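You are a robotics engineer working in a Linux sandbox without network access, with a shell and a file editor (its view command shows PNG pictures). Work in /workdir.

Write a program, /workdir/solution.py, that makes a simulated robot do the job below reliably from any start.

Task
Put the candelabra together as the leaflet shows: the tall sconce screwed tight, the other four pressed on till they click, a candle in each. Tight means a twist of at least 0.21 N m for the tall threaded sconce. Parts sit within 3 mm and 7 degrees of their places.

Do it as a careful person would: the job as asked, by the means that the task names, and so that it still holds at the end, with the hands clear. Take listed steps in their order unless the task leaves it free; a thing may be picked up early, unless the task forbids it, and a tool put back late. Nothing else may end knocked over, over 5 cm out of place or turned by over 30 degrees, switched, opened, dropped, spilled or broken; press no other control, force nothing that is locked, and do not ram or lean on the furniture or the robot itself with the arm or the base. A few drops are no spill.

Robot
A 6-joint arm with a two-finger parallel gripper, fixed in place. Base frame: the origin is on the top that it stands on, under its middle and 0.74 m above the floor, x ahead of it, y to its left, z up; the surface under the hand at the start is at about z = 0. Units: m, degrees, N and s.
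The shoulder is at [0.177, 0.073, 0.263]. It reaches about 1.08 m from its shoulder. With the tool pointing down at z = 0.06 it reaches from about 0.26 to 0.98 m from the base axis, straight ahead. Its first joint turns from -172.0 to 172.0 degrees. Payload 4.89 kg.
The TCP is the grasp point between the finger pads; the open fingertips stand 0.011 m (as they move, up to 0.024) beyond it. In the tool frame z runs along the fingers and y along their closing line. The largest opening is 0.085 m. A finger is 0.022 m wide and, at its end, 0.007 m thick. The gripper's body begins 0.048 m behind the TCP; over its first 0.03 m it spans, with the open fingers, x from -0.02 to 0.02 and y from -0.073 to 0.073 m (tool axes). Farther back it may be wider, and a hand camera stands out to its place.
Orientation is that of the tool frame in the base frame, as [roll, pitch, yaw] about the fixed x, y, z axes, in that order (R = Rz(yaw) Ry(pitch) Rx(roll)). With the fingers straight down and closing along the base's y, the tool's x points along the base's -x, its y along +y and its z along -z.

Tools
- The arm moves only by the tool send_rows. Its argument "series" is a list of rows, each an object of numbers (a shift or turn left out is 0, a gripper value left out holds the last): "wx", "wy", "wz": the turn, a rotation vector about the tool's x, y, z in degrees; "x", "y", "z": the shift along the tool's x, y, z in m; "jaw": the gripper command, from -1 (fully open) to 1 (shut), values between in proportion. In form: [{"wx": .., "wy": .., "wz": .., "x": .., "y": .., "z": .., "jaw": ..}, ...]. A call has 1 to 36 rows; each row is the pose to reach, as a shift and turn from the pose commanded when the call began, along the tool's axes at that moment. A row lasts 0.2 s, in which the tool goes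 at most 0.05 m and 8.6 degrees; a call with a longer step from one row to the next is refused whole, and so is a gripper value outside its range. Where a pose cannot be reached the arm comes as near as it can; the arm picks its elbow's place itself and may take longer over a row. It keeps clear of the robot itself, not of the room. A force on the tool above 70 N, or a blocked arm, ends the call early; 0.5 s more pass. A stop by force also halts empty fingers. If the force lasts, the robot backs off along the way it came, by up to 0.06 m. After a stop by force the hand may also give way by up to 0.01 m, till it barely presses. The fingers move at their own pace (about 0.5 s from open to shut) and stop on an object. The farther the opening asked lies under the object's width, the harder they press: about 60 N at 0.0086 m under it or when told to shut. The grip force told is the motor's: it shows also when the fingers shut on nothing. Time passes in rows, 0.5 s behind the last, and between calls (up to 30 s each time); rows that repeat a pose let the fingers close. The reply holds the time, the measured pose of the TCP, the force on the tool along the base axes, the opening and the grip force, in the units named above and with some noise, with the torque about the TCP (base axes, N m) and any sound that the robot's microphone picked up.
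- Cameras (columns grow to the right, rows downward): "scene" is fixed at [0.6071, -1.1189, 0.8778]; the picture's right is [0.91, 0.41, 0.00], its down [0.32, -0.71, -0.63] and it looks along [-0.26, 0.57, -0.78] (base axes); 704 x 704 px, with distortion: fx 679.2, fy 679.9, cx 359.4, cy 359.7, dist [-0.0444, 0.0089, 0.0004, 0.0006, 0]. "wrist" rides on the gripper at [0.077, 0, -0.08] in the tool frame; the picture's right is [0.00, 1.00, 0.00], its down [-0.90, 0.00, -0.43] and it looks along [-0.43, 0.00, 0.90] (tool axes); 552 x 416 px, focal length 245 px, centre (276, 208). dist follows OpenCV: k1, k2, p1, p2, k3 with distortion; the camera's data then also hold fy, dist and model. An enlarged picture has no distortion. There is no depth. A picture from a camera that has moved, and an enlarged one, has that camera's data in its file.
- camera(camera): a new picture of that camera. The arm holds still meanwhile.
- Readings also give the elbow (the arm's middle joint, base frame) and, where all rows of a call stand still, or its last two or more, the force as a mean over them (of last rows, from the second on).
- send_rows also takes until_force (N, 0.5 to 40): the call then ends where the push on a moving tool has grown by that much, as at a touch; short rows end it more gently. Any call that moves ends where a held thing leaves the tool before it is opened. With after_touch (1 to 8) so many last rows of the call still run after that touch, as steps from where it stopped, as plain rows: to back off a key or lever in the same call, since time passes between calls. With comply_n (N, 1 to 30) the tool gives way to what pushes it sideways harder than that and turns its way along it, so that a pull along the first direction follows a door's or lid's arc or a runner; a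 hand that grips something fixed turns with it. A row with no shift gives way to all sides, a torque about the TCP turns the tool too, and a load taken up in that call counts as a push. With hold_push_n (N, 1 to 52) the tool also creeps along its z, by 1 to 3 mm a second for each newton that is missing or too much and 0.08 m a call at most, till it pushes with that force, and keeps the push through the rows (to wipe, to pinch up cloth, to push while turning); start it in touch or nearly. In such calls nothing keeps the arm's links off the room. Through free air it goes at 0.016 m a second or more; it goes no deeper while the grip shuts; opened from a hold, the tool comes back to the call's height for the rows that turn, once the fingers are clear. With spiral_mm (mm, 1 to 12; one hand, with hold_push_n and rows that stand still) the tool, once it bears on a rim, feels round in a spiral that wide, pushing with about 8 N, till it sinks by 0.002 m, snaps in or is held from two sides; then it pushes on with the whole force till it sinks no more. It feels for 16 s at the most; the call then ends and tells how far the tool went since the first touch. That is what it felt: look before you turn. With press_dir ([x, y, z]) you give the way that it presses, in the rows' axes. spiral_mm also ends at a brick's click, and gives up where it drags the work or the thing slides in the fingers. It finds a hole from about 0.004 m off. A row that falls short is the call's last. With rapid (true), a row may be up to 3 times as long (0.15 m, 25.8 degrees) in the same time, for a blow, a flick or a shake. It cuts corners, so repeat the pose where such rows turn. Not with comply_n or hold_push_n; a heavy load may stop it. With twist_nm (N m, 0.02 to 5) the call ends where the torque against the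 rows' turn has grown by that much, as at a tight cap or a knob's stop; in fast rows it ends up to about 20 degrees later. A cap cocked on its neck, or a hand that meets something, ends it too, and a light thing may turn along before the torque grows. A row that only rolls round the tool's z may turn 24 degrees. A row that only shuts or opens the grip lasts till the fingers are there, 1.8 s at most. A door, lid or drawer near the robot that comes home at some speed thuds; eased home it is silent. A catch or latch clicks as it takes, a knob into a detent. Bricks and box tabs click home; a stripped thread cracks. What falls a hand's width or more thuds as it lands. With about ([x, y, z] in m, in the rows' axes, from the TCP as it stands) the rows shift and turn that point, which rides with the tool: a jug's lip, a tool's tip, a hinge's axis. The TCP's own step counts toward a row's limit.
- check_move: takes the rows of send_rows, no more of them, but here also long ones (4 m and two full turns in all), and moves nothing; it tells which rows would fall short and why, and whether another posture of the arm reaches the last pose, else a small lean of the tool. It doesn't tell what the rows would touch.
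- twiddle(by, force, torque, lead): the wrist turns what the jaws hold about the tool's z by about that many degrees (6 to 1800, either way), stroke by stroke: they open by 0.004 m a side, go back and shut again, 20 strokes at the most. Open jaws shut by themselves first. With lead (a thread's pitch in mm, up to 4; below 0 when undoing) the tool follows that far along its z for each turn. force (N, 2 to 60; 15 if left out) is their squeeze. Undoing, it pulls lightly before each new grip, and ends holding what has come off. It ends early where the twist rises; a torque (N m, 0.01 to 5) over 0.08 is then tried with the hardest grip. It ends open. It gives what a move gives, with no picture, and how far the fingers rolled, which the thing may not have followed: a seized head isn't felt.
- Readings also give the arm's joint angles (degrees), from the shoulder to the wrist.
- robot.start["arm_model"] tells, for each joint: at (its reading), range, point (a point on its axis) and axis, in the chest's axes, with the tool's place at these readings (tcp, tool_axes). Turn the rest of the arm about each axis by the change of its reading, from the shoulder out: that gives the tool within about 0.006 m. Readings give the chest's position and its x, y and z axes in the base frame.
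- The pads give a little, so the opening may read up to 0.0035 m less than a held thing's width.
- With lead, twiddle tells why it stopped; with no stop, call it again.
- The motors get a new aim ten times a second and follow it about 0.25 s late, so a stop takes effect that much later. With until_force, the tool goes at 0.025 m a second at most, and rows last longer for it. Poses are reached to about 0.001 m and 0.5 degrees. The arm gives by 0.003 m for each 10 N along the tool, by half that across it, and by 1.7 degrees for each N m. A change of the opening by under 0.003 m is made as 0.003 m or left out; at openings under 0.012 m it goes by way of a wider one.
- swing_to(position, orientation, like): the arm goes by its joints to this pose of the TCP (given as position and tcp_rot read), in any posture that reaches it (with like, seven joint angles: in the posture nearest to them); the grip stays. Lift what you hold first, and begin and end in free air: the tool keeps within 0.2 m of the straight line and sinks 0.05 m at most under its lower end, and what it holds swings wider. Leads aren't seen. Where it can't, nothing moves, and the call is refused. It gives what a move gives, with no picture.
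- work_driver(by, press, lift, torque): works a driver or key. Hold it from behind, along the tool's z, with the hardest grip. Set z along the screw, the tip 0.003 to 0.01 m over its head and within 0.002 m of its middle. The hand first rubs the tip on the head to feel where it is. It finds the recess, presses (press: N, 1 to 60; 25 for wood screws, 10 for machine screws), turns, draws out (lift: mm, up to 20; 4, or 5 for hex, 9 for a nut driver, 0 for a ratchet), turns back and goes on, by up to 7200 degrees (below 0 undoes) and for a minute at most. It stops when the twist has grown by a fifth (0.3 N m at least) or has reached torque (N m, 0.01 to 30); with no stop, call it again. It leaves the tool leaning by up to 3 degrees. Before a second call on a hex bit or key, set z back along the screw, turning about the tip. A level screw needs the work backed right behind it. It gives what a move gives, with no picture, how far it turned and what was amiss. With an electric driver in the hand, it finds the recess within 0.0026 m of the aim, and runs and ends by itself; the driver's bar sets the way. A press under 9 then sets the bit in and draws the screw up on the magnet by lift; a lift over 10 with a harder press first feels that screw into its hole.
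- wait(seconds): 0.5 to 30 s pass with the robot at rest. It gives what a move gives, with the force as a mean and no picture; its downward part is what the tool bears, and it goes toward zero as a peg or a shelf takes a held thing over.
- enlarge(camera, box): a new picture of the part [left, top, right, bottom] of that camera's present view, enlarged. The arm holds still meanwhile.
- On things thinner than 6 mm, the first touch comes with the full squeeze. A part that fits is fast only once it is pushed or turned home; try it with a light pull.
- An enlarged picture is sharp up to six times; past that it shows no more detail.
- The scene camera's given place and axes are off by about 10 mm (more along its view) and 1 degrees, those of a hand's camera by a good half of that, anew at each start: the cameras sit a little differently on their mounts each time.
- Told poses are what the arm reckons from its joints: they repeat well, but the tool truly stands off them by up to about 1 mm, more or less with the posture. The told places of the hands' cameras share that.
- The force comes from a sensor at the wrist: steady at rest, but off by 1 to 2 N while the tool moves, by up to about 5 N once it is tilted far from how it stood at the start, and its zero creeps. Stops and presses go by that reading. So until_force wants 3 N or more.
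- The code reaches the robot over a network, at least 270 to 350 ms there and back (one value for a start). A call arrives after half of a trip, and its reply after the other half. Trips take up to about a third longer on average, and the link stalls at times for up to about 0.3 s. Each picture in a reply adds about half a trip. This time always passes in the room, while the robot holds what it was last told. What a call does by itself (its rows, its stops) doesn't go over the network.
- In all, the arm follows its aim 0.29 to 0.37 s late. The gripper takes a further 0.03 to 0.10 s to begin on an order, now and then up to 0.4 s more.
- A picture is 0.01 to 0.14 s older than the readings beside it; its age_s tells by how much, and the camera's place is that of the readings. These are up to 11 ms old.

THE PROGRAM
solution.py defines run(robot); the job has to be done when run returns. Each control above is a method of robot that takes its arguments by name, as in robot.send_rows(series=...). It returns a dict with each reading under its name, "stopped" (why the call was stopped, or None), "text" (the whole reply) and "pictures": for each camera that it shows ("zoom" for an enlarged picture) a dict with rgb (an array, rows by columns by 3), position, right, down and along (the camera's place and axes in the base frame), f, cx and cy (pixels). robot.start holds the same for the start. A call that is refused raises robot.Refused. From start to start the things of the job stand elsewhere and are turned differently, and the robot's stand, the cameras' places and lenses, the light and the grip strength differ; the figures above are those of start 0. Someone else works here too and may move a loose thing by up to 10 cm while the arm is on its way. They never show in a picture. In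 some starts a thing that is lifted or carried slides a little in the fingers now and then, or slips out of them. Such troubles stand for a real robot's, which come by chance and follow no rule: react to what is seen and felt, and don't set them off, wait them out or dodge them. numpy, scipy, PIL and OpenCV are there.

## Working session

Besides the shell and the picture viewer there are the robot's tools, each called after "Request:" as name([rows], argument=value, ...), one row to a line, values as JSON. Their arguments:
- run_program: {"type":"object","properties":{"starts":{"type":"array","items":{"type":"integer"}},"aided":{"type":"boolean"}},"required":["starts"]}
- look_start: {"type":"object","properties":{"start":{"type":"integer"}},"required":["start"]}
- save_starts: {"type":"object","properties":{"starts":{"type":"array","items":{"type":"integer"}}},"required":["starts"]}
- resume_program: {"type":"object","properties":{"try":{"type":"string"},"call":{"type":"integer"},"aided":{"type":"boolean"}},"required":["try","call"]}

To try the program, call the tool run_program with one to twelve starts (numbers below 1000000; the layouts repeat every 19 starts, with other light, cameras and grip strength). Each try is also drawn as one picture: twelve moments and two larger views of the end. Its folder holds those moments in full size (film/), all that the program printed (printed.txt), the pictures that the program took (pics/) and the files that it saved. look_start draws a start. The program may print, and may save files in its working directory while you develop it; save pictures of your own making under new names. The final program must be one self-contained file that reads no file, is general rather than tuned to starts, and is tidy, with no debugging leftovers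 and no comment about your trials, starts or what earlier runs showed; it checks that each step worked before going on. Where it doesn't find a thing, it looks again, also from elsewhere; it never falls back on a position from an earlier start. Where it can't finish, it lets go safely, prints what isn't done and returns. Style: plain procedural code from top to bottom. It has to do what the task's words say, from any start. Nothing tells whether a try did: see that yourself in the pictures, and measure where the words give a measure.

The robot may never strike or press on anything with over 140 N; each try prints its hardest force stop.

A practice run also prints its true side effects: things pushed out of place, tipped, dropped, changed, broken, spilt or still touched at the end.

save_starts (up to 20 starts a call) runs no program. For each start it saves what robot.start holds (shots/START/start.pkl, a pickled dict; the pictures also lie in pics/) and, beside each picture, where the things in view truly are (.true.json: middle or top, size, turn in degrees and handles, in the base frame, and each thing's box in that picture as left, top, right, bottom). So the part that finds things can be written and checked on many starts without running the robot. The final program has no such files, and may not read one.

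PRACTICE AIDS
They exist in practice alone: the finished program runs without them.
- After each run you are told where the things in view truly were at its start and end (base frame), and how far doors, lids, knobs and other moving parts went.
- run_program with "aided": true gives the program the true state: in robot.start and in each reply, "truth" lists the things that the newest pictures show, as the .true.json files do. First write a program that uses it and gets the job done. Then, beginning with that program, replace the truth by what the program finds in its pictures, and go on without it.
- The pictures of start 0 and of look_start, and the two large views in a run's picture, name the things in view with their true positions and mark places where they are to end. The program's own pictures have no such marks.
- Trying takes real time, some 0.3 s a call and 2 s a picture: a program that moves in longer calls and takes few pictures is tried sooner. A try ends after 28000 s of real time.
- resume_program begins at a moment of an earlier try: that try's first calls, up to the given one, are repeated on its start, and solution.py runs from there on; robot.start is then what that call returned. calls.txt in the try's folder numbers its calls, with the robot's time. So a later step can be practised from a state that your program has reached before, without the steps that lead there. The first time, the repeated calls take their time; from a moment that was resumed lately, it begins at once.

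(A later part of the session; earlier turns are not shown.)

```bash
cd /workdir; grep -nE "^#" runs/055_start70/trace.txt | sed -E 's/ +/ /g' | cut -c1-170 | tail -n 100 | grep -vE "rested|lower|grasp" | head -80; tail -n 30 runs/055_start70/trace.txt | cut -c1-200
```

```text
259:# 49 [289] 872s locate tall sconce at [ 215.7 -165.2 23.2] tilt 90.0 yaw 6.4 m0.86 s1.00 2 err [ 0.7 -0.2 -0.8] ttilt 90 tyaw 7.0
263:# 51 [293] 900s locate candle at [ 265.3 -144.9 68.2] tilt 0.2 yaw 90.0 m0.92 s0.73 2 err [0.3 0.1 0.2] ttilt 0 tyaw 90.0
267:# 53 [296] 906s second candle at [ 264.7 -145.1 68.2] tilt 0.0 yaw -180.0 m0.86 s0.75 [-0.7 -0.1 0. ] err [-0.3 -0.1 0.2] ttilt 0 tyaw 90.0
280:# 54 [310] 942s locate tall sconce at [ 215.5 -165.2 23.2] tilt 90.1 yaw -164.9 m0.87 s1.00 2 err [ 0.5 -0.2 -0.8] ttilt 90 tyaw 7.0
284:# 56 [314] 969s locate candle at [ 265.2 -204.7 68. ] tilt 0.1 yaw 90.0 m0.91 s0.87 2 err [0.2 0.3 0. ] ttilt 0 tyaw 90.0
288:# 58 [317] 973s second candle at [ 265.4 -204.6 68.1] tilt 0.1 yaw 75.0 m0.89 s0.74 [0.3 0.1 0. ] err [0.4 0.4 0.1] ttilt 0 tyaw 90.0
300:# 59 [330] 1012s locate tall sconce at [ 215.8 -165.1 23.7] tilt 90.0 yaw -171.0 m0.87 s1.00 2 err [ 0.8 -0.1 -0.3] ttilt 90 tyaw 7.0
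305:# 61 [335] 1042s locate candle at [ 330.3 -175.1 68.1] tilt 0.1 yaw 89.9 m0.91 s0.73 2 err [ 0.3 -0.1 0.1] ttilt 0 tyaw 90.0
309:# 63 [338] 1046s second candle at [ 330.3 -174.6 68.1] tilt 0.1 yaw 74.9 m0.85 s0.73 [-0.1 0.5 0. ] err [0.3 0.4 0.1] ttilt 0 tyaw 90.0
321:# 64 [351] 1084s locate tall sconce at [ 215.9 -164.9 23.5] tilt 89.9 yaw -175.6 m0.88 s1.00 2 err [ 0.9 0.1 -0.5] ttilt 90 tyaw 7.0
325:# 66 [355] 1111s locate candle at [ 330.2 -114.9 68.2] tilt 0.2 yaw 90.1 m0.92 s0.74 2 err [0.2 0.1 0.2] ttilt 0 tyaw 90.0
329:# 68 [358] 1115s second candle at [ 330.5 -115.2 68.2] tilt 0.1 yaw -29.9 m0.91 s0.73 [ 0.3 -0.3 0. ] err [ 0.5 -0.2 0.2] ttilt 0 tyaw 90.0
341:# 69 [371] 1151s locate tall sconce at [ 215.7 -165.2 23.7] tilt 90.1 yaw 3.6 m0.86 s1.00 2 err [ 0.7 -0.2 -0.3] ttilt 90 tyaw 7.0
346:# 71 [375] 1172s second tall sconce at [ 216. -164.7 23.6] tilt 90.1 yaw -172.2 m0.85 s1.00 [0.3 0.5 0. ] err [ 1. 0.3 -0.4] ttilt 90 tyaw 7.0
359:# 72 [389] 1208s locate tall sconce at [522.5 44.3 15.1] tilt 90.6 yaw 18.7 m0.83 s1.00 2 err [ 0.5 -0.7 0.1] ttilt 90 tyaw 60.0
365:# 74 [394] 1218s second tall sconce at [522.7 44.4 14.8] tilt 90.5 yaw 150.0 m0.72 s1.00 [0.1 0.1 0.1] err [ 0.7 -0.6 -0.2] ttilt 90 tyaw 60.0
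379:# 75 [409] 1259s locate tall sconce at [521.1 99.1 21.8] tilt 0.2 yaw -0.4 m0.77 s1.00 2 err [0.1 0.1 0.8] ttilt 0 tyaw 139.0
383:# 77 [412] 1263s second tall sconce at [521.1 98.8 21. ] tilt 0.0 yaw -3.2 m0.71 s1.00 [ 0. -0.4 0. ] err [ 0.1 -0.2 0. ] ttilt 0 tyaw 139.0
391:## DROP tall sconce at [ 481.9 -491.1 180.7] off 0
405:# 78 [437] 1329s foot foot at [ 482.6 -492.8 60.4] tilt 0.0 yaw -90.1 m0.66 s0.44 [ 7.5 -0.9 -9.9] err [ 0.6 -0.8 0.4] ttilt 0 tyaw -180.0
409:# 79 [444] 1345s locate tall sconce at [ 482.6 -491.9 133.7] tilt 0.3 yaw -1.4 m0.81 s1.00 2 err [ 0.6 0.1 -0.3] ttilt 0 tyaw -118.0
413:# 81 [447] 1355s second tall sconce at [ 482.6 -491.8 133.8] tilt 0.1 yaw -166.4 m0.79 s1.00 [-0. 0.1 0. ] err [ 0.6 0.2 -0.2] ttilt 0 tyaw -118.0
431:# 83 [464] 1510s second tall sconce at [ 482.8 -491.4 130.1] tilt 0.1 yaw -178.0 m0.83 s1.00 [ 0.7 -0.4 0.6] err [ 0.8 -0.4 1.1] ttilt 0 tyaw -134.0
432:# 84 [464] 1510s seated tall sconce at [ 482.8 -491.4 130.1] tilt 0.1 yaw -178.0 m0.00 s0.00 [1.3 0.6 0.1]
439:# 85 [474] 1533s foot foot at [ 482.6 -491.6 60.4] tilt 0.0 yaw -90.2 m0.82 s0.47 [ 7.5 -0.9 -9.9] err [ 0.6 -0.6 0.4] ttilt 0 tyaw -180.0
440:## checkpoint 5 after call 474, 1533 s, cpu 319
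444:# 86 [479] 1547s locate drip sconce at [ 338.3 -568. 25.6] tilt 0.1 yaw -1.9 m0.87 s1.00 2 err [ 0.3 0. -0.4] ttilt 0 tyaw -70.0
448:# 88 [482] 1553s second drip sconce at [ 338.4 -568.1 25.5] tilt 0.1 yaw -14.5 m0.84 s1.00 [ 0.1 -0.1 -0. ] err [ 0.4 -0.1 -0.5] ttilt 0 tyaw -70.0
455:## DROP drip sconce at [ 559.8 -507.8 156.4] off 16
467:# 89 [504] 1612s foot foot at [ 482.5 -491. 60.4] tilt 0.0 yaw -90.1 m0.85 s0.45 [ 7.5 -0.9 -9.9] err [ 0.5 -0. 0.4] ttilt 0 tyaw -180.0
473:# 90 [514] 1638s locate drip sconce at [ 396.2 -686. 16.4] tilt 0.3 yaw 1.6 m0.87 s1.00 2 err [ 0.2 -0. -0.6] ttilt 0 tyaw 48.0
477:# 92 [517] 1643s second drip sconce at [ 396.1 -686. 16.5] tilt 0.1 yaw 177.8 m0.83 s1.00 [-0.1 0. -0. ] err [ 0.1 0. -0.5] ttilt 0 tyaw 48.0
483:## DROP drip sconce at [ 553.1 -489.9 155.5] off 5
495:# 93 [538] 1699s foot foot at [ 482.4 -491.3 60.5] tilt 0.0 yaw -90.1 m0.82 s0.50 [ 7.5 -0.9 -9.9] err [ 0.4 -0.3 0.5] ttilt 0 tyaw -180.0
499:# 94 [545] 1721s locate drip sconce at [ 538.4 -482.8 127.2] tilt 42.7 yaw 163.1 m0.76 s0.91 2 err [0.4 0.2 0.2] ttilt 42 tyaw 124.0
505:# 96 [550] 1734s second drip sconce at [ 537.9 -482.5 127.2] tilt 42.4 yaw -153.1 m0.80 s0.94 [-0.5 0.3 -0. ] err [-0.1 0.5 0.2] ttilt 42 tyaw 124.0
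514:## DROP drip sconce at [ 556.1 -487.7 153.4] off 5
526:# 97 [574] 1795s foot foot at [ 482.6 -491.6 60.4] tilt 0.0 yaw -90.2 m0.82 s0.46 [ 7.5 -0.9 -9.9] err [ 0.6 -0.6 0.4] ttilt 0 tyaw -180.0
530:# 98 [581] 1812s locate drip sconce at [ 618.4 -457. 16.7] tilt 0.1 yaw -0.1 m0.81 s1.00 2 err [ 0.4 -0. -0.3] ttilt 0 tyaw -98.0
534:# 100 [584] 1818s second drip sconce at [ 618.2 -456.8 16.5] tilt 0.1 yaw 170.2 m0.80 s1.00 [-0.1 0.2 -0. ] err [ 0.2 0.2 -0.5] ttilt 0 tyaw -98.0
542:## DROP drip sconce at [ 556.4 -493.2 179.3] off 2
555:# 101 [608] 1878s foot foot at [ 482.2 -491.5 60.3] tilt 0.0 yaw -90.1 m0.88 s0.47 [ 7.5 -0.9 -9.9] err [ 0.2 -0.5 0.3] ttilt 0 tyaw -180.0
559:# 102 [615] 1894s locate drip sconce at [ 579.5 -728.6 19.5] tilt 114.2 yaw 141.3 m0.72 s1.00 2 err [0.5 0.4 0.5] ttilt 113 tyaw 49.0
563:# 104 [618] 1910s second drip sconce at [ 580.7 -728.6 19.7] tilt 113.7 yaw 14.1 m0.61 s1.00 [ 1.2 -0. -0. ] err [1.7 0.4 0.7] ttilt 113 tyaw 49.0
578:# 105 [634] 1959s locate drip sconce at [ 350.2 -790.1 26.2] tilt 0.1 yaw -2.1 m0.84 s1.00 2 err [ 0.2 -0.1 0.2] ttilt 0 tyaw 41.0
583:# 107 [638] 1966s second drip sconce at [ 350.5 -789.8 25.5] tilt 0.1 yaw 40.7 m0.81 s1.00 [ 0.2 0.3 -0. ] err [ 0.5 0.2 -0.5] ttilt 0 tyaw 41.0
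589:# 108 [644] 1982s second short arm at [ 481.9 -491.8 106.6] tilt 0.3 yaw 0.0 m0.78 s0.14 [-0. -0. -0.] err [-0.1 0.2 0.6] ttilt 0 tyaw 0.0
612:# 113 [671] 2045s foot foot at [ 482.6 -490.8 60.5] tilt 0.0 yaw -89.8 m0.85 s0.46 [ 7.5 -0.9 -9.9] err [0.6 0.2 0.5] ttilt 0 tyaw -180.0
616:# 114 [677] 2061s locate drip sconce at [ 252.3 -777.2 26.1] tilt 0.2 yaw -1.5 m0.86 s1.00 2 err [ 0.3 -0.2 0.1] ttilt 0 tyaw -39.0
620:# 116 [680] 2066s second drip sconce at [ 252.2 -777.3 25.5] tilt 0.1 yaw -105.7 m0.81 s1.00 [-0. -0. 0.] err [ 0.2 -0.3 -0.5] ttilt 0 tyaw -39.0
625:# 117 [685] 2080s second short arm at [ 482.2 -491.5 106.7] tilt 0.4 yaw 0.2 m0.76 s0.03 [-0. 0.3 -0. ] err [ 0.2 -0.5 0.7] ttilt 0 tyaw 0.0
650:# 122 [714] 2151s foot foot at [ 482.9 -491.1 60.6] tilt 0.0 yaw -89.9 m0.85 s0.44 [ 7.5 -0.9 -9.9] err [ 0.9 -0.1 0.6] ttilt 0 tyaw -180.0
654:# 123 [720] 2167s locate drip sconce at [ 460.1 -740.4 17. ] tilt 0.1 yaw -1.6 m0.84 s1.00 2 err [ 0.1 -0.4 0. ] ttilt 0 tyaw 8.0
658:# 125 [723] 2172s second drip sconce at [ 460.4 -740.5 16.5] tilt 0.1 yaw -6.1 m0.80 s1.00 [ 0.2 0. -0. ] err [ 0.4 -0.5 -0.5] ttilt 0 tyaw 8.0
663:# 126 [728] 2186s second short arm at [ 482.3 -490.9 106.7] tilt 0.4 yaw -0.6 m0.72 s0.16 [ 0. 0.6 -0.1] err [0.3 0.1 0.7] ttilt 0 tyaw 0.0
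689:# 131 [758] 2255s foot foot at [ 482.7 -491.3 60.4] tilt 0.0 yaw -89.9 m0.83 s0.50 [ 7.5 -0.9 -9.9] err [-0.3 -0.3 0.4] ttilt 0 tyaw -180.0
693:# 132 [764] 2274s locate drip sconce at [ 99.6 -799.5 16.6] tilt 0.3 yaw 0.7 m0.84 s1.00 2 err [ 0.6 0.5 -0.4] ttilt 0 tyaw 1.0
697:# 134 [767] 2278s second drip sconce at [ 100. -799.7 16.5] tilt 0.1 yaw -40.5 m0.82 s1.00 [ 0.5 -0.1 0. ] err [ 1. 0.3 -0.5] ttilt 0 tyaw 1.0
708:# 135 [779] 2311s locate drip sconce at [ 139.2 -760.4 26.1] tilt 0.0 yaw 28.2 m0.86 s1.00 2 err [ 0.2 -0.4 0.1] ttilt 0 tyaw 72.0
712:# 137 [782] 2315s second drip sconce at [ 139.2 -761. 25.5] tilt 0.0 yaw -80.2 m0.80 s1.00 [-0.2 -0.5 0. ] err [ 0.2 -1. -0.5] ttilt 0 tyaw 72.0
719:# 138 [789] 2334s second short arm at [ 482.1 -491.5 106.6] tilt 0.5 yaw -0.1 m0.70 s0.14 [-0.2 0. -0. ] err [ 0.1 -0.5 0.6] ttilt 0 tyaw 0.0
 780 2313.8 send n1  jaw0.16 -> p[ 141.8 -773.4  125. ] r[-179.9   -0.1  100.3] f[-0.7 -0.3 -0.3] t[0.02, -0.09, -0.02] w36.0 g0  
 781 2315.4 send n3   -> p[ 139.3 -760.1  123.7] r[-179.9    0.    99.9] f[-0.6 -0.9  0.3] t[0.11, -0.1, 0.0] w36.0 g0  
# 137 [782] 2315s second drip sconce at [ 139.2 -761.    25.5] tilt 0.0 yaw -80.2 m0.80 s1.00 [-0.2 -0.5  0. ] err [ 0.2 -1.  -0.5] ttilt 0 tyaw 72.0
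 783 2317.6 send n3   -> p[ 139.6 -760.9  123.8] r[-179.9   -0.1   99.8] f[-0.5 -0.6  0. ] t[0.07, -0.09, 0.01] w36.0 g0  
 784 2322.1 send n17 {'until_force': 6}  -> p[ 139.4 -760.8   49. ] r[-179.9   -0.1   99.8] f[-0.7 -0.4  0.2] t[0.04, -0.09, 0.0] w36.0 g0  
 785 2323.6 send n1  jaw1.00 -> p[ 139.4 -760.8   49.1] r[-179.9    0.    99.8] f[-0.7 -0.3  0.2] t[0.02, -0.07, -0.01] w27.5 g47  
 786 2328.0 send n17 {'until_force': 9}  -> p[ 139.2 -760.3  124.5] r[-179.9   -0.1   99.8] f[-0.4 -0.7 -0.5] t[0.1, -0.06, -0.02] w27.5 g46  
 787 2332.3 send n15   -> p[ 557.8 -489.7  214.5] r[-179.5   -0.5   60.1] f[-1.2 -1.4 -0.5] t[0.16, -0.17, -0.03] w27.5 g47  
 788 2333.9 send n3   -> p[ 557.7 -491.6  214.9] r[-179.6   -0.3   60.2] f[-0.9 -0.7 -0.8] t[0.09, -0.11, -0.01] w27.5 g47  
# 138 [789] 2334s second short arm at [ 482.1 -491.5  106.6] tilt 0.5 yaw -0.1 m0.70 s0.14 [-0.2  0.  -0. ] err [ 0.1 -0.5  0.6] ttilt 0 tyaw 0.0
# 139 [790] 2334s grasp drip sconce at [ 558.  -491.1  191.6] tilt 0.3 yaw -119.8 m0.83 s0.86 0.83 0.85 [0.4 0.4 0.3] err [-0.  -0.1  0.6] ttilt 0 tyaw 32.0
 791 2337.1 send n3   -> p[ 556.9 -492.5  214.4] r[-179.6   -0.3   60.2] f[-0.5 -0.7 -0.8] t[0.09, -0.06, -0.01] w27.5 g46  
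 792 2338.6 send n3   -> p[ 557.  -492.5  214.3] r[-179.6   -0.3   60.2] f[-1.  -0.9 -0.8] t[0.11, -0.14, -0.01] w27.5 g46  
 793 2341.5 send n12 {'until_force': 4}  -> p[ 558.  -491.9  179.5] r[-179.6   -0.3   60.2] f[-1.3 -0.4  1.4] t[0.08, -0.13, 0.01] w27.5 g47  stopped in row 11: the force on the tool changed by as muc
 794 2343.0 send n9 {'until_force': 4}  -> p[ 557.9 -491.9  179.5] r[-179.6   -0.3   60.2] f[-1.3 -0.8  1. ] t[0.06, -0.16, 0.0] w27.5 g46  stopped in row 2: the force on the tool changed by as much a
 795 2345.6 send n8 {'press_dir': [-0.01, 0.01, 1.0], 'hold_push_n': 5, 'comply_n': 2}  -> p[ 558.  -491.9  179.5] r[-179.6   -0.3   60.2] f[-1.8  0.3  4.2] t[0.05, -0.11, 0.0] w27.5 g48  
# 140 [795] 2346s lower drip sconce at [ 558.3 -491.4  156.2] tilt 0.3 yaw -119.8 m0.00 s0.00 [ 0.6 31.8  0.2]
 796 2347.1 send n5 {'until_force': 12}  -> p[ 558.  -491.9  179.5] r[-179.6   -0.3   60.2] f[-1.3 -0.2  1.4] t[0.03, -0.12, 0.01] w27.5 g47  stopped in row 3: the force on the tool changed by as much
# 141 [797] 2347s grasp drip sconce at [ 558.4 -491.6  156.5] tilt 0.2 yaw -119.8 m0.86 s0.84 0.86 0.86 [ 0.1 -0.2  0.3] err [ 0.4 -0.6  0.5] ttilt 0 tyaw 32.0
 798 2349.8 send n4   -> p[ 558.4 -492.1  175. ] r[-179.6   -0.3   60. ] f[-8.5  4.3 35.3] t[0.25, 0.2, -0.04] w27.5 g47  
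 799 2354.3 send n17 {'until_force': 9}  -> p[ 558.6 -492.   233.8] r[-179.5   -0.6   60.1] f[-0.9 -0.9 -0.6] t[0.12, -0.12, -0.01] w27.5 g47  
 800 2356.7 send n7   -> p[ 588.9 -439.1  400.3] r[-179.8   -0.2   60. ] f[-0.6 -1.3 -0.2] t[0.16, -0.08, -0.02] w27.5 g47  
# 142 [802] 2357s grasp drip sconce at [ 589.3 -438.9  381.7] tilt 0.0 yaw -120.0 m0.82 s0.81 0.82 0.83 [-0.  -0.1  4.4] err [0.3 0.1 0.7] ttilt 0 tyaw 32.0
 803 2363.4 send n19   -> p[ 138.9 -758.4   75.7] r[-179.6   -0.2   29.9] f[-0.6 -0.5 -0.5] t[0.06, -0.08, -0.02] w27.5 g47  
 804 2365.0 send n3   -> p[ 139.1 -759.4   76.1] r[-179.5   -0.1   29.9] f[-0.7 -0.3 -0.6] t[0.04, -0.09, 0.01] w27.5 g47  
 805 2366.6 send n3   -> p[ 139.2 -759.4   77.2] r[-179.5   -0.1   29.9] f[-0.7 -0.5 -1.4] t[0.06, -0.09, 0.01] w27.5 g46  
 806 2369.4 send n10 {'until_force': 4}  -> p[ 139.  -759.8   44.5] r[-179.5   -0.1   29.9] f[-0.6 -0.6  0.6] t[0.08, -0.09, 0.01] w27.5 g46  stopped in row 10: the force on the tool changed by as muc
 807 2370.8 send n1  jaw0.16 -> p[ 139.  -759.8   44.5] r[-179.5   -0.1   29.9] f[-1.1 -0.6  0. ] t[0.07, -0.17, 0.0] w35.4 g0  
 808 2375.1 send n17 {'until_force': 10}  -> p[ 139.  -759.7  119.1] r[-179.5   -0.1   29.9] f[-0.7 -1.   0. ] t[0.13, -0.09, -0.02] w35.4 g0  
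 809 2378.3 send n10   -> p[ 138.2 -758.9  400.4] r[-179.5   -0.1   29.9] f[-0.9 -0.7  0. ] t[0.09, -0.13, -0.01] w35.4 g0  
```

```bash
cd /workdir; for r in runs/*_start{13,32,51,70,89}; do [ -f $r/trace.txt ] && { echo "== $r"; grep -E "^# .*locate (tall|candle)|checkpoint 5|place" $r/trace.txt | sed -E 's/ +/ /g' | cut -c1-90 | awk '/checkpoint 5/{print; exit} {print}'; }; done
```

```text
== runs/029_start13
# 4 [43] 120s place foot at [ 460. -400. 60.] tilt 0.0 yaw 0.0 m0.00 s0.00 False
# 7 [72] 190s place foot at [ 459.3 -400. 59.6] tilt 0.0 yaw -0.3 m0.00 s0.00 True
# 35 [163] 409s locate tall sconce at [ 215.3 -166. 23.7] tilt 90.4 yaw -45.5 m0.85 s0.99 
# 37 [167] 433s locate candle at [ 265.2 -145.8 67.9] tilt 0.0 yaw 89.5 m0.91 s0.71 1 err 
# 40 [186] 477s locate tall sconce at [ 215.4 -165.7 22.3] tilt 90.3 yaw -4.5 m0.87 s1.00 
# 42 [191] 501s locate candle at [ 265. -205.9 67.9] tilt 0.1 yaw 89.5 m0.92 s0.74 1 err [
# 45 [207] 543s locate tall sconce at [ 215.2 -165.7 22.6] tilt 90.1 yaw 3.4 m0.88 s1.00 2
# 47 [211] 564s locate candle at [ 330.2 -176.1 67.4] tilt 0.4 yaw 89.9 m0.91 s0.72 1 err 
# 50 [230] 609s locate tall sconce at [ 215.2 -165.5 22.7] tilt 90.2 yaw 2.4 m0.81 s1.00 2
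# 53 [250] 667s locate tall sconce at [508.8 -17.4 13.9] tilt 90.6 yaw 16.2 m0.85 s0.93 2 
# 56 [268] 713s locate tall sconce at [520.4 80.4 20. ] tilt 0.1 yaw -1.0 m0.72 s1.00 20 e
## checkpoint 5 after call 305, 910 s, cpu 107
== runs/041_start51
# 2 [39] 117s place foot at [ 460. -400. 60.] tilt 0.0 yaw 15.0 m0.00 s0.00 False
# 5 [67] 196s place foot at [ 460. -398.9 60.2] tilt 0.0 yaw 14.9 m0.00 s0.00 True
# 37 [179] 476s locate tall sconce at [ 215.5 -164.8 23.2] tilt 90.0 yaw 179.9 m0.87 s1.00
# 39 [183] 501s locate candle at [ 265.2 -145. 68.6] tilt 0.2 yaw 90.5 m0.88 s0.71 1 err [
# 42 [200] 543s locate tall sconce at [ 215.5 -164.9 23. ] tilt 90.0 yaw -174.1 m0.87 s1.0
# 44 [204] 568s locate candle at [ 264.9 -204.8 68.7] tilt 0.1 yaw 89.8 m0.94 s0.88 1 err 
# 47 [223] 618s locate tall sconce at [ 215.3 -164.5 23.6] tilt 89.7 yaw 12.2 m0.87 s1.00 
# 49 [228] 647s locate candle at [ 329.8 -174.8 68.4] tilt 0.2 yaw 88.5 m0.85 s0.73 1 err 
# 52 [244] 691s locate tall sconce at [ 215.4 -164.7 24.1] tilt 89.8 yaw 14.2 m0.90 s1.00 
# 54 [248] 719s locate candle at [ 329.7 -114.7 68.4] tilt 0.3 yaw 89.6 m0.94 s0.74 1 err 
# 57 [264] 761s locate tall sconce at [ 215.3 -164.7 24.1] tilt 89.9 yaw 8.9 m0.89 s1.00 2
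# 60 [284] 824s locate tall sconce at [ 194.6 -619.7 23.5] tilt 90.1 yaw 2.8 m0.87 s1.00 2
# 63 [299] 863s locate tall sconce at [ 179.8 -619. 30.3] tilt 0.2 yaw 119.4 m0.83 s1.00 2
## checkpoint 5 after call 339, 1069 s, cpu 123
== runs/043_start70
# 2 [37] 115s place foot at [ 460. -400. 60.] tilt 0.0 yaw 0.0 m0.00 s0.00 False
# 5 [65] 184s place foot at [ 459. -399.3 60.1] tilt 0.0 yaw -0.1 m0.00 s0.00 True
# 34 [157] 411s locate tall sconce at [ 215.8 -164.8 23.1] tilt 90.1 yaw -153.9 m0.87 s1.0
# 36 [161] 436s locate candle at [ 265.4 -145.1 68. ] tilt 0.2 yaw 90.3 m0.90 s0.72 1
# 39 [179] 479s locate tall sconce at [ 215.7 -164.8 23.1] tilt 90.1 yaw -22.5 m0.87 s1.00
# 41 [183] 503s locate candle at [ 265.2 -204.6 67.9] tilt 0.2 yaw 90.2 m0.91 s0.87 1
# 44 [199] 546s locate tall sconce at [ 215.9 -164.8 23.1] tilt 89.9 yaw -176.5 m0.87 s1.0
# 46 [204] 572s locate candle at [ 330.2 -175. 67.6] tilt 0.2 yaw 89.4 m0.92 s0.72 1
# 49 [220] 615s locate tall sconce at [ 215.7 -164.9 22.9] tilt 89.9 yaw 15.4 m0.88 s1.00 
# 51 [224] 639s locate candle at [ 330.1 -115.1 68. ] tilt 0.3 yaw 89.8 m0.92 s0.74 1
# 54 [241] 680s locate tall sconce at [ 215.8 -164.8 23. ] tilt 89.9 yaw 13.5 m0.88 s1.00 
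# 57 [259] 736s locate tall sconce at [488.6 79.7 14.3] tilt 90.3 yaw 50.3 m0.82 s0.90 2
# 60 [277] 784s locate tall sconce at [520.4 79.6 20.9] tilt 0.1 yaw 119.8 m0.74 s1.00 20
## checkpoint 5 after call 316, 991 s, cpu 123
== runs/046_start70
# 2 [39] 116s place foot at [ 460. -400. 60.] tilt 0.0 yaw 0.0 m0.00 s0.00 False
# 5 [70] 199s place foot at [ 460.2 -400.2 60.4] tilt 0.0 yaw 179.6 m0.00 s0.00 True
# 10 [106] 285s place foot at [ 460.2 -400.1 60.4] tilt 0.0 yaw 179.8 m0.00 s0.00 True
# 43 [236] 600s locate tall sconce at [ 215.8 -165.4 23.4] tilt 90.2 yaw -3.6 m0.87 s1.00 
# 45 [240] 627s locate candle at [ 265.4 -145.1 68.6] tilt 0.2 yaw 89.6 m0.92 s0.73 1 err 
# 48 [257] 668s locate tall sconce at [ 215.7 -165.1 23.1] tilt 90.1 yaw -153.7 m0.87 s1.0
# 50 [261] 693s locate candle at [ 265.2 -204.6 68.3] tilt 0.3 yaw 89.9 m0.92 s0.87 1 err 
# 53 [277] 735s locate tall sconce at [ 215.8 -165. 23.6] tilt 89.9 yaw 53.6 m0.89 s1.00 2
# 55 [282] 763s locate candle at [ 330.3 -175.1 68.1] tilt 0.1 yaw 89.6 m0.92 s0.73 1 err 
# 58 [298] 805s locate tall sconce at [ 215.8 -164.9 23.6] tilt 90.0 yaw 10.6 m0.82 s1.00 
# 60 [302] 829s locate candle at [ 330.1 -114.8 68.2] tilt 0.2 yaw 89.9 m0.92 s0.73 1 err 
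# 63 [318] 870s locate tall sconce at [ 215.9 -165. 23.7] tilt 90.0 yaw 6.7 m0.88 s1.00 2 
# 67 [351] 963s locate tall sconce at [ 404.3 -105.8 15. ] tilt 90.2 yaw 26.3 m0.80 s1.00 
# 70 [370] 1012s locate tall sconce at [500.3 -39.9 20.7] tilt 0.2 yaw 30.3 m0.78 s1.00 2 
## checkpoint 5 after call 407, 1212 s, cpu 150
== runs/055_start70
# 2 [39] 137s place foot at [ 460. -400. 60.] tilt 0.0 yaw 0.0 m0.00 s0.00 False
# 5 [69] 218s place foot at [ 459.6 -400. 60.6] tilt 0.0 yaw 179.8 m0.00 s0.00 True
# 10 [107] 319s place foot at [ 482.8 -491.6 60.5] tilt 0.0 yaw -90.2 m0.00 s0.00 True
# 49 [289] 872s locate tall sconce at [ 215.7 -165.2 23.2] tilt 90.0 yaw 6.4 m0.86 s1.00 2
# 51 [293] 900s locate candle at [ 265.3 -144.9 68.2] tilt 0.2 yaw 90.0 m0.92 s0.73 2 err 
# 54 [310] 942s locate tall sconce at [ 215.5 -165.2 23.2] tilt 90.1 yaw -164.9 m0.87 s1.0
# 56 [314] 969s locate candle at [ 265.2 -204.7 68. ] tilt 0.1 yaw 90.0 m0.91 s0.87 2 err 
# 59 [330] 1012s locate tall sconce at [ 215.8 -165.1 23.7] tilt 90.0 yaw -171.0 m0.87 s1.
# 61 [335] 1042s locate candle at [ 330.3 -175.1 68.1] tilt 0.1 yaw 89.9 m0.91 s0.73 2 err
# 64 [351] 1084s locate tall sconce at [ 215.9 -164.9 23.5] tilt 89.9 yaw -175.6 m0.88 s1.
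# 66 [355] 1111s locate candle at [ 330.2 -114.9 68.2] tilt 0.2 yaw 90.1 m0.92 s0.74 2 err
# 69 [371] 1151s locate tall sconce at [ 215.7 -165.2 23.7] tilt 90.1 yaw 3.6 m0.86 s1.00 
# 72 [389] 1208s locate tall sconce at [522.5 44.3 15.1] tilt 90.6 yaw 18.7 m0.83 s1.00 2 
# 75 [409] 1259s locate tall sconce at [521.1 99.1 21.8] tilt 0.2 yaw -0.4 m0.77 s1.00 2 e
# 79 [444] 1345s locate tall sconce at [ 482.6 -491.9 133.7] tilt 0.3 yaw -1.4 m0.81 s1.00
## checkpoint 5 after call 474, 1533 s, cpu 319
== runs/044_start89
# 2 [39] 123s place foot at [ 460. -400. 60.] tilt 0.0 yaw 0.0 m0.00 s0.00 False
# 5 [70] 205s place foot at [ 460.9 -399.2 60.9] tilt 0.0 yaw -180.0 m0.00 s0.00 True
# 34 [161] 426s locate tall sconce at [ 215.6 -163.8 23.9] tilt 89.7 yaw 16.0 m0.87 s1.00 
# 36 [165] 454s locate candle at [ 265. -144. 68.7] tilt 0.2 yaw 89.8 m0.89 s0.72 1
# 39 [182] 495s locate tall sconce at [ 215.7 -163.9 23.9] tilt 89.7 yaw 23.9 m0.86 s1.00 
# 41 [186] 520s locate candle at [ 264.9 -203.8 68.4] tilt 0.3 yaw 91.0 m0.92 s0.87 1
# 44 [203] 565s locate tall sconce at [ 215.5 -163.8 24.3] tilt 89.7 yaw 29.5 m0.87 s1.00 
# 46 [208] 591s locate candle at [ 329.9 -173.8 68.6] tilt 0.3 yaw 90.0 m0.85 s0.73 2
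# 49 [224] 634s locate tall sconce at [ 215.5 -163.5 23.8] tilt 89.6 yaw 27.8 m0.88 s1.00 
# 51 [228] 658s locate candle at [ 330.1 -114.2 68.8] tilt 0.6 yaw 90.0 m0.91 s0.73 1
# 54 [243] 697s locate tall sconce at [ 215.4 -163.8 24.4] tilt 89.8 yaw 15.7 m0.86 s1.00 
# 57 [261] 754s locate tall sconce at [519.7 94.6 15.4] tilt 90.8 yaw 146.0 m0.81 s1.00 2
# 60 [277] 794s locate tall sconce at [519.5 80.3 21.7] tilt 0.1 yaw -1.4 m0.83 s1.00 2
## checkpoint 5 after call 317, 997 s, cpu 132
```

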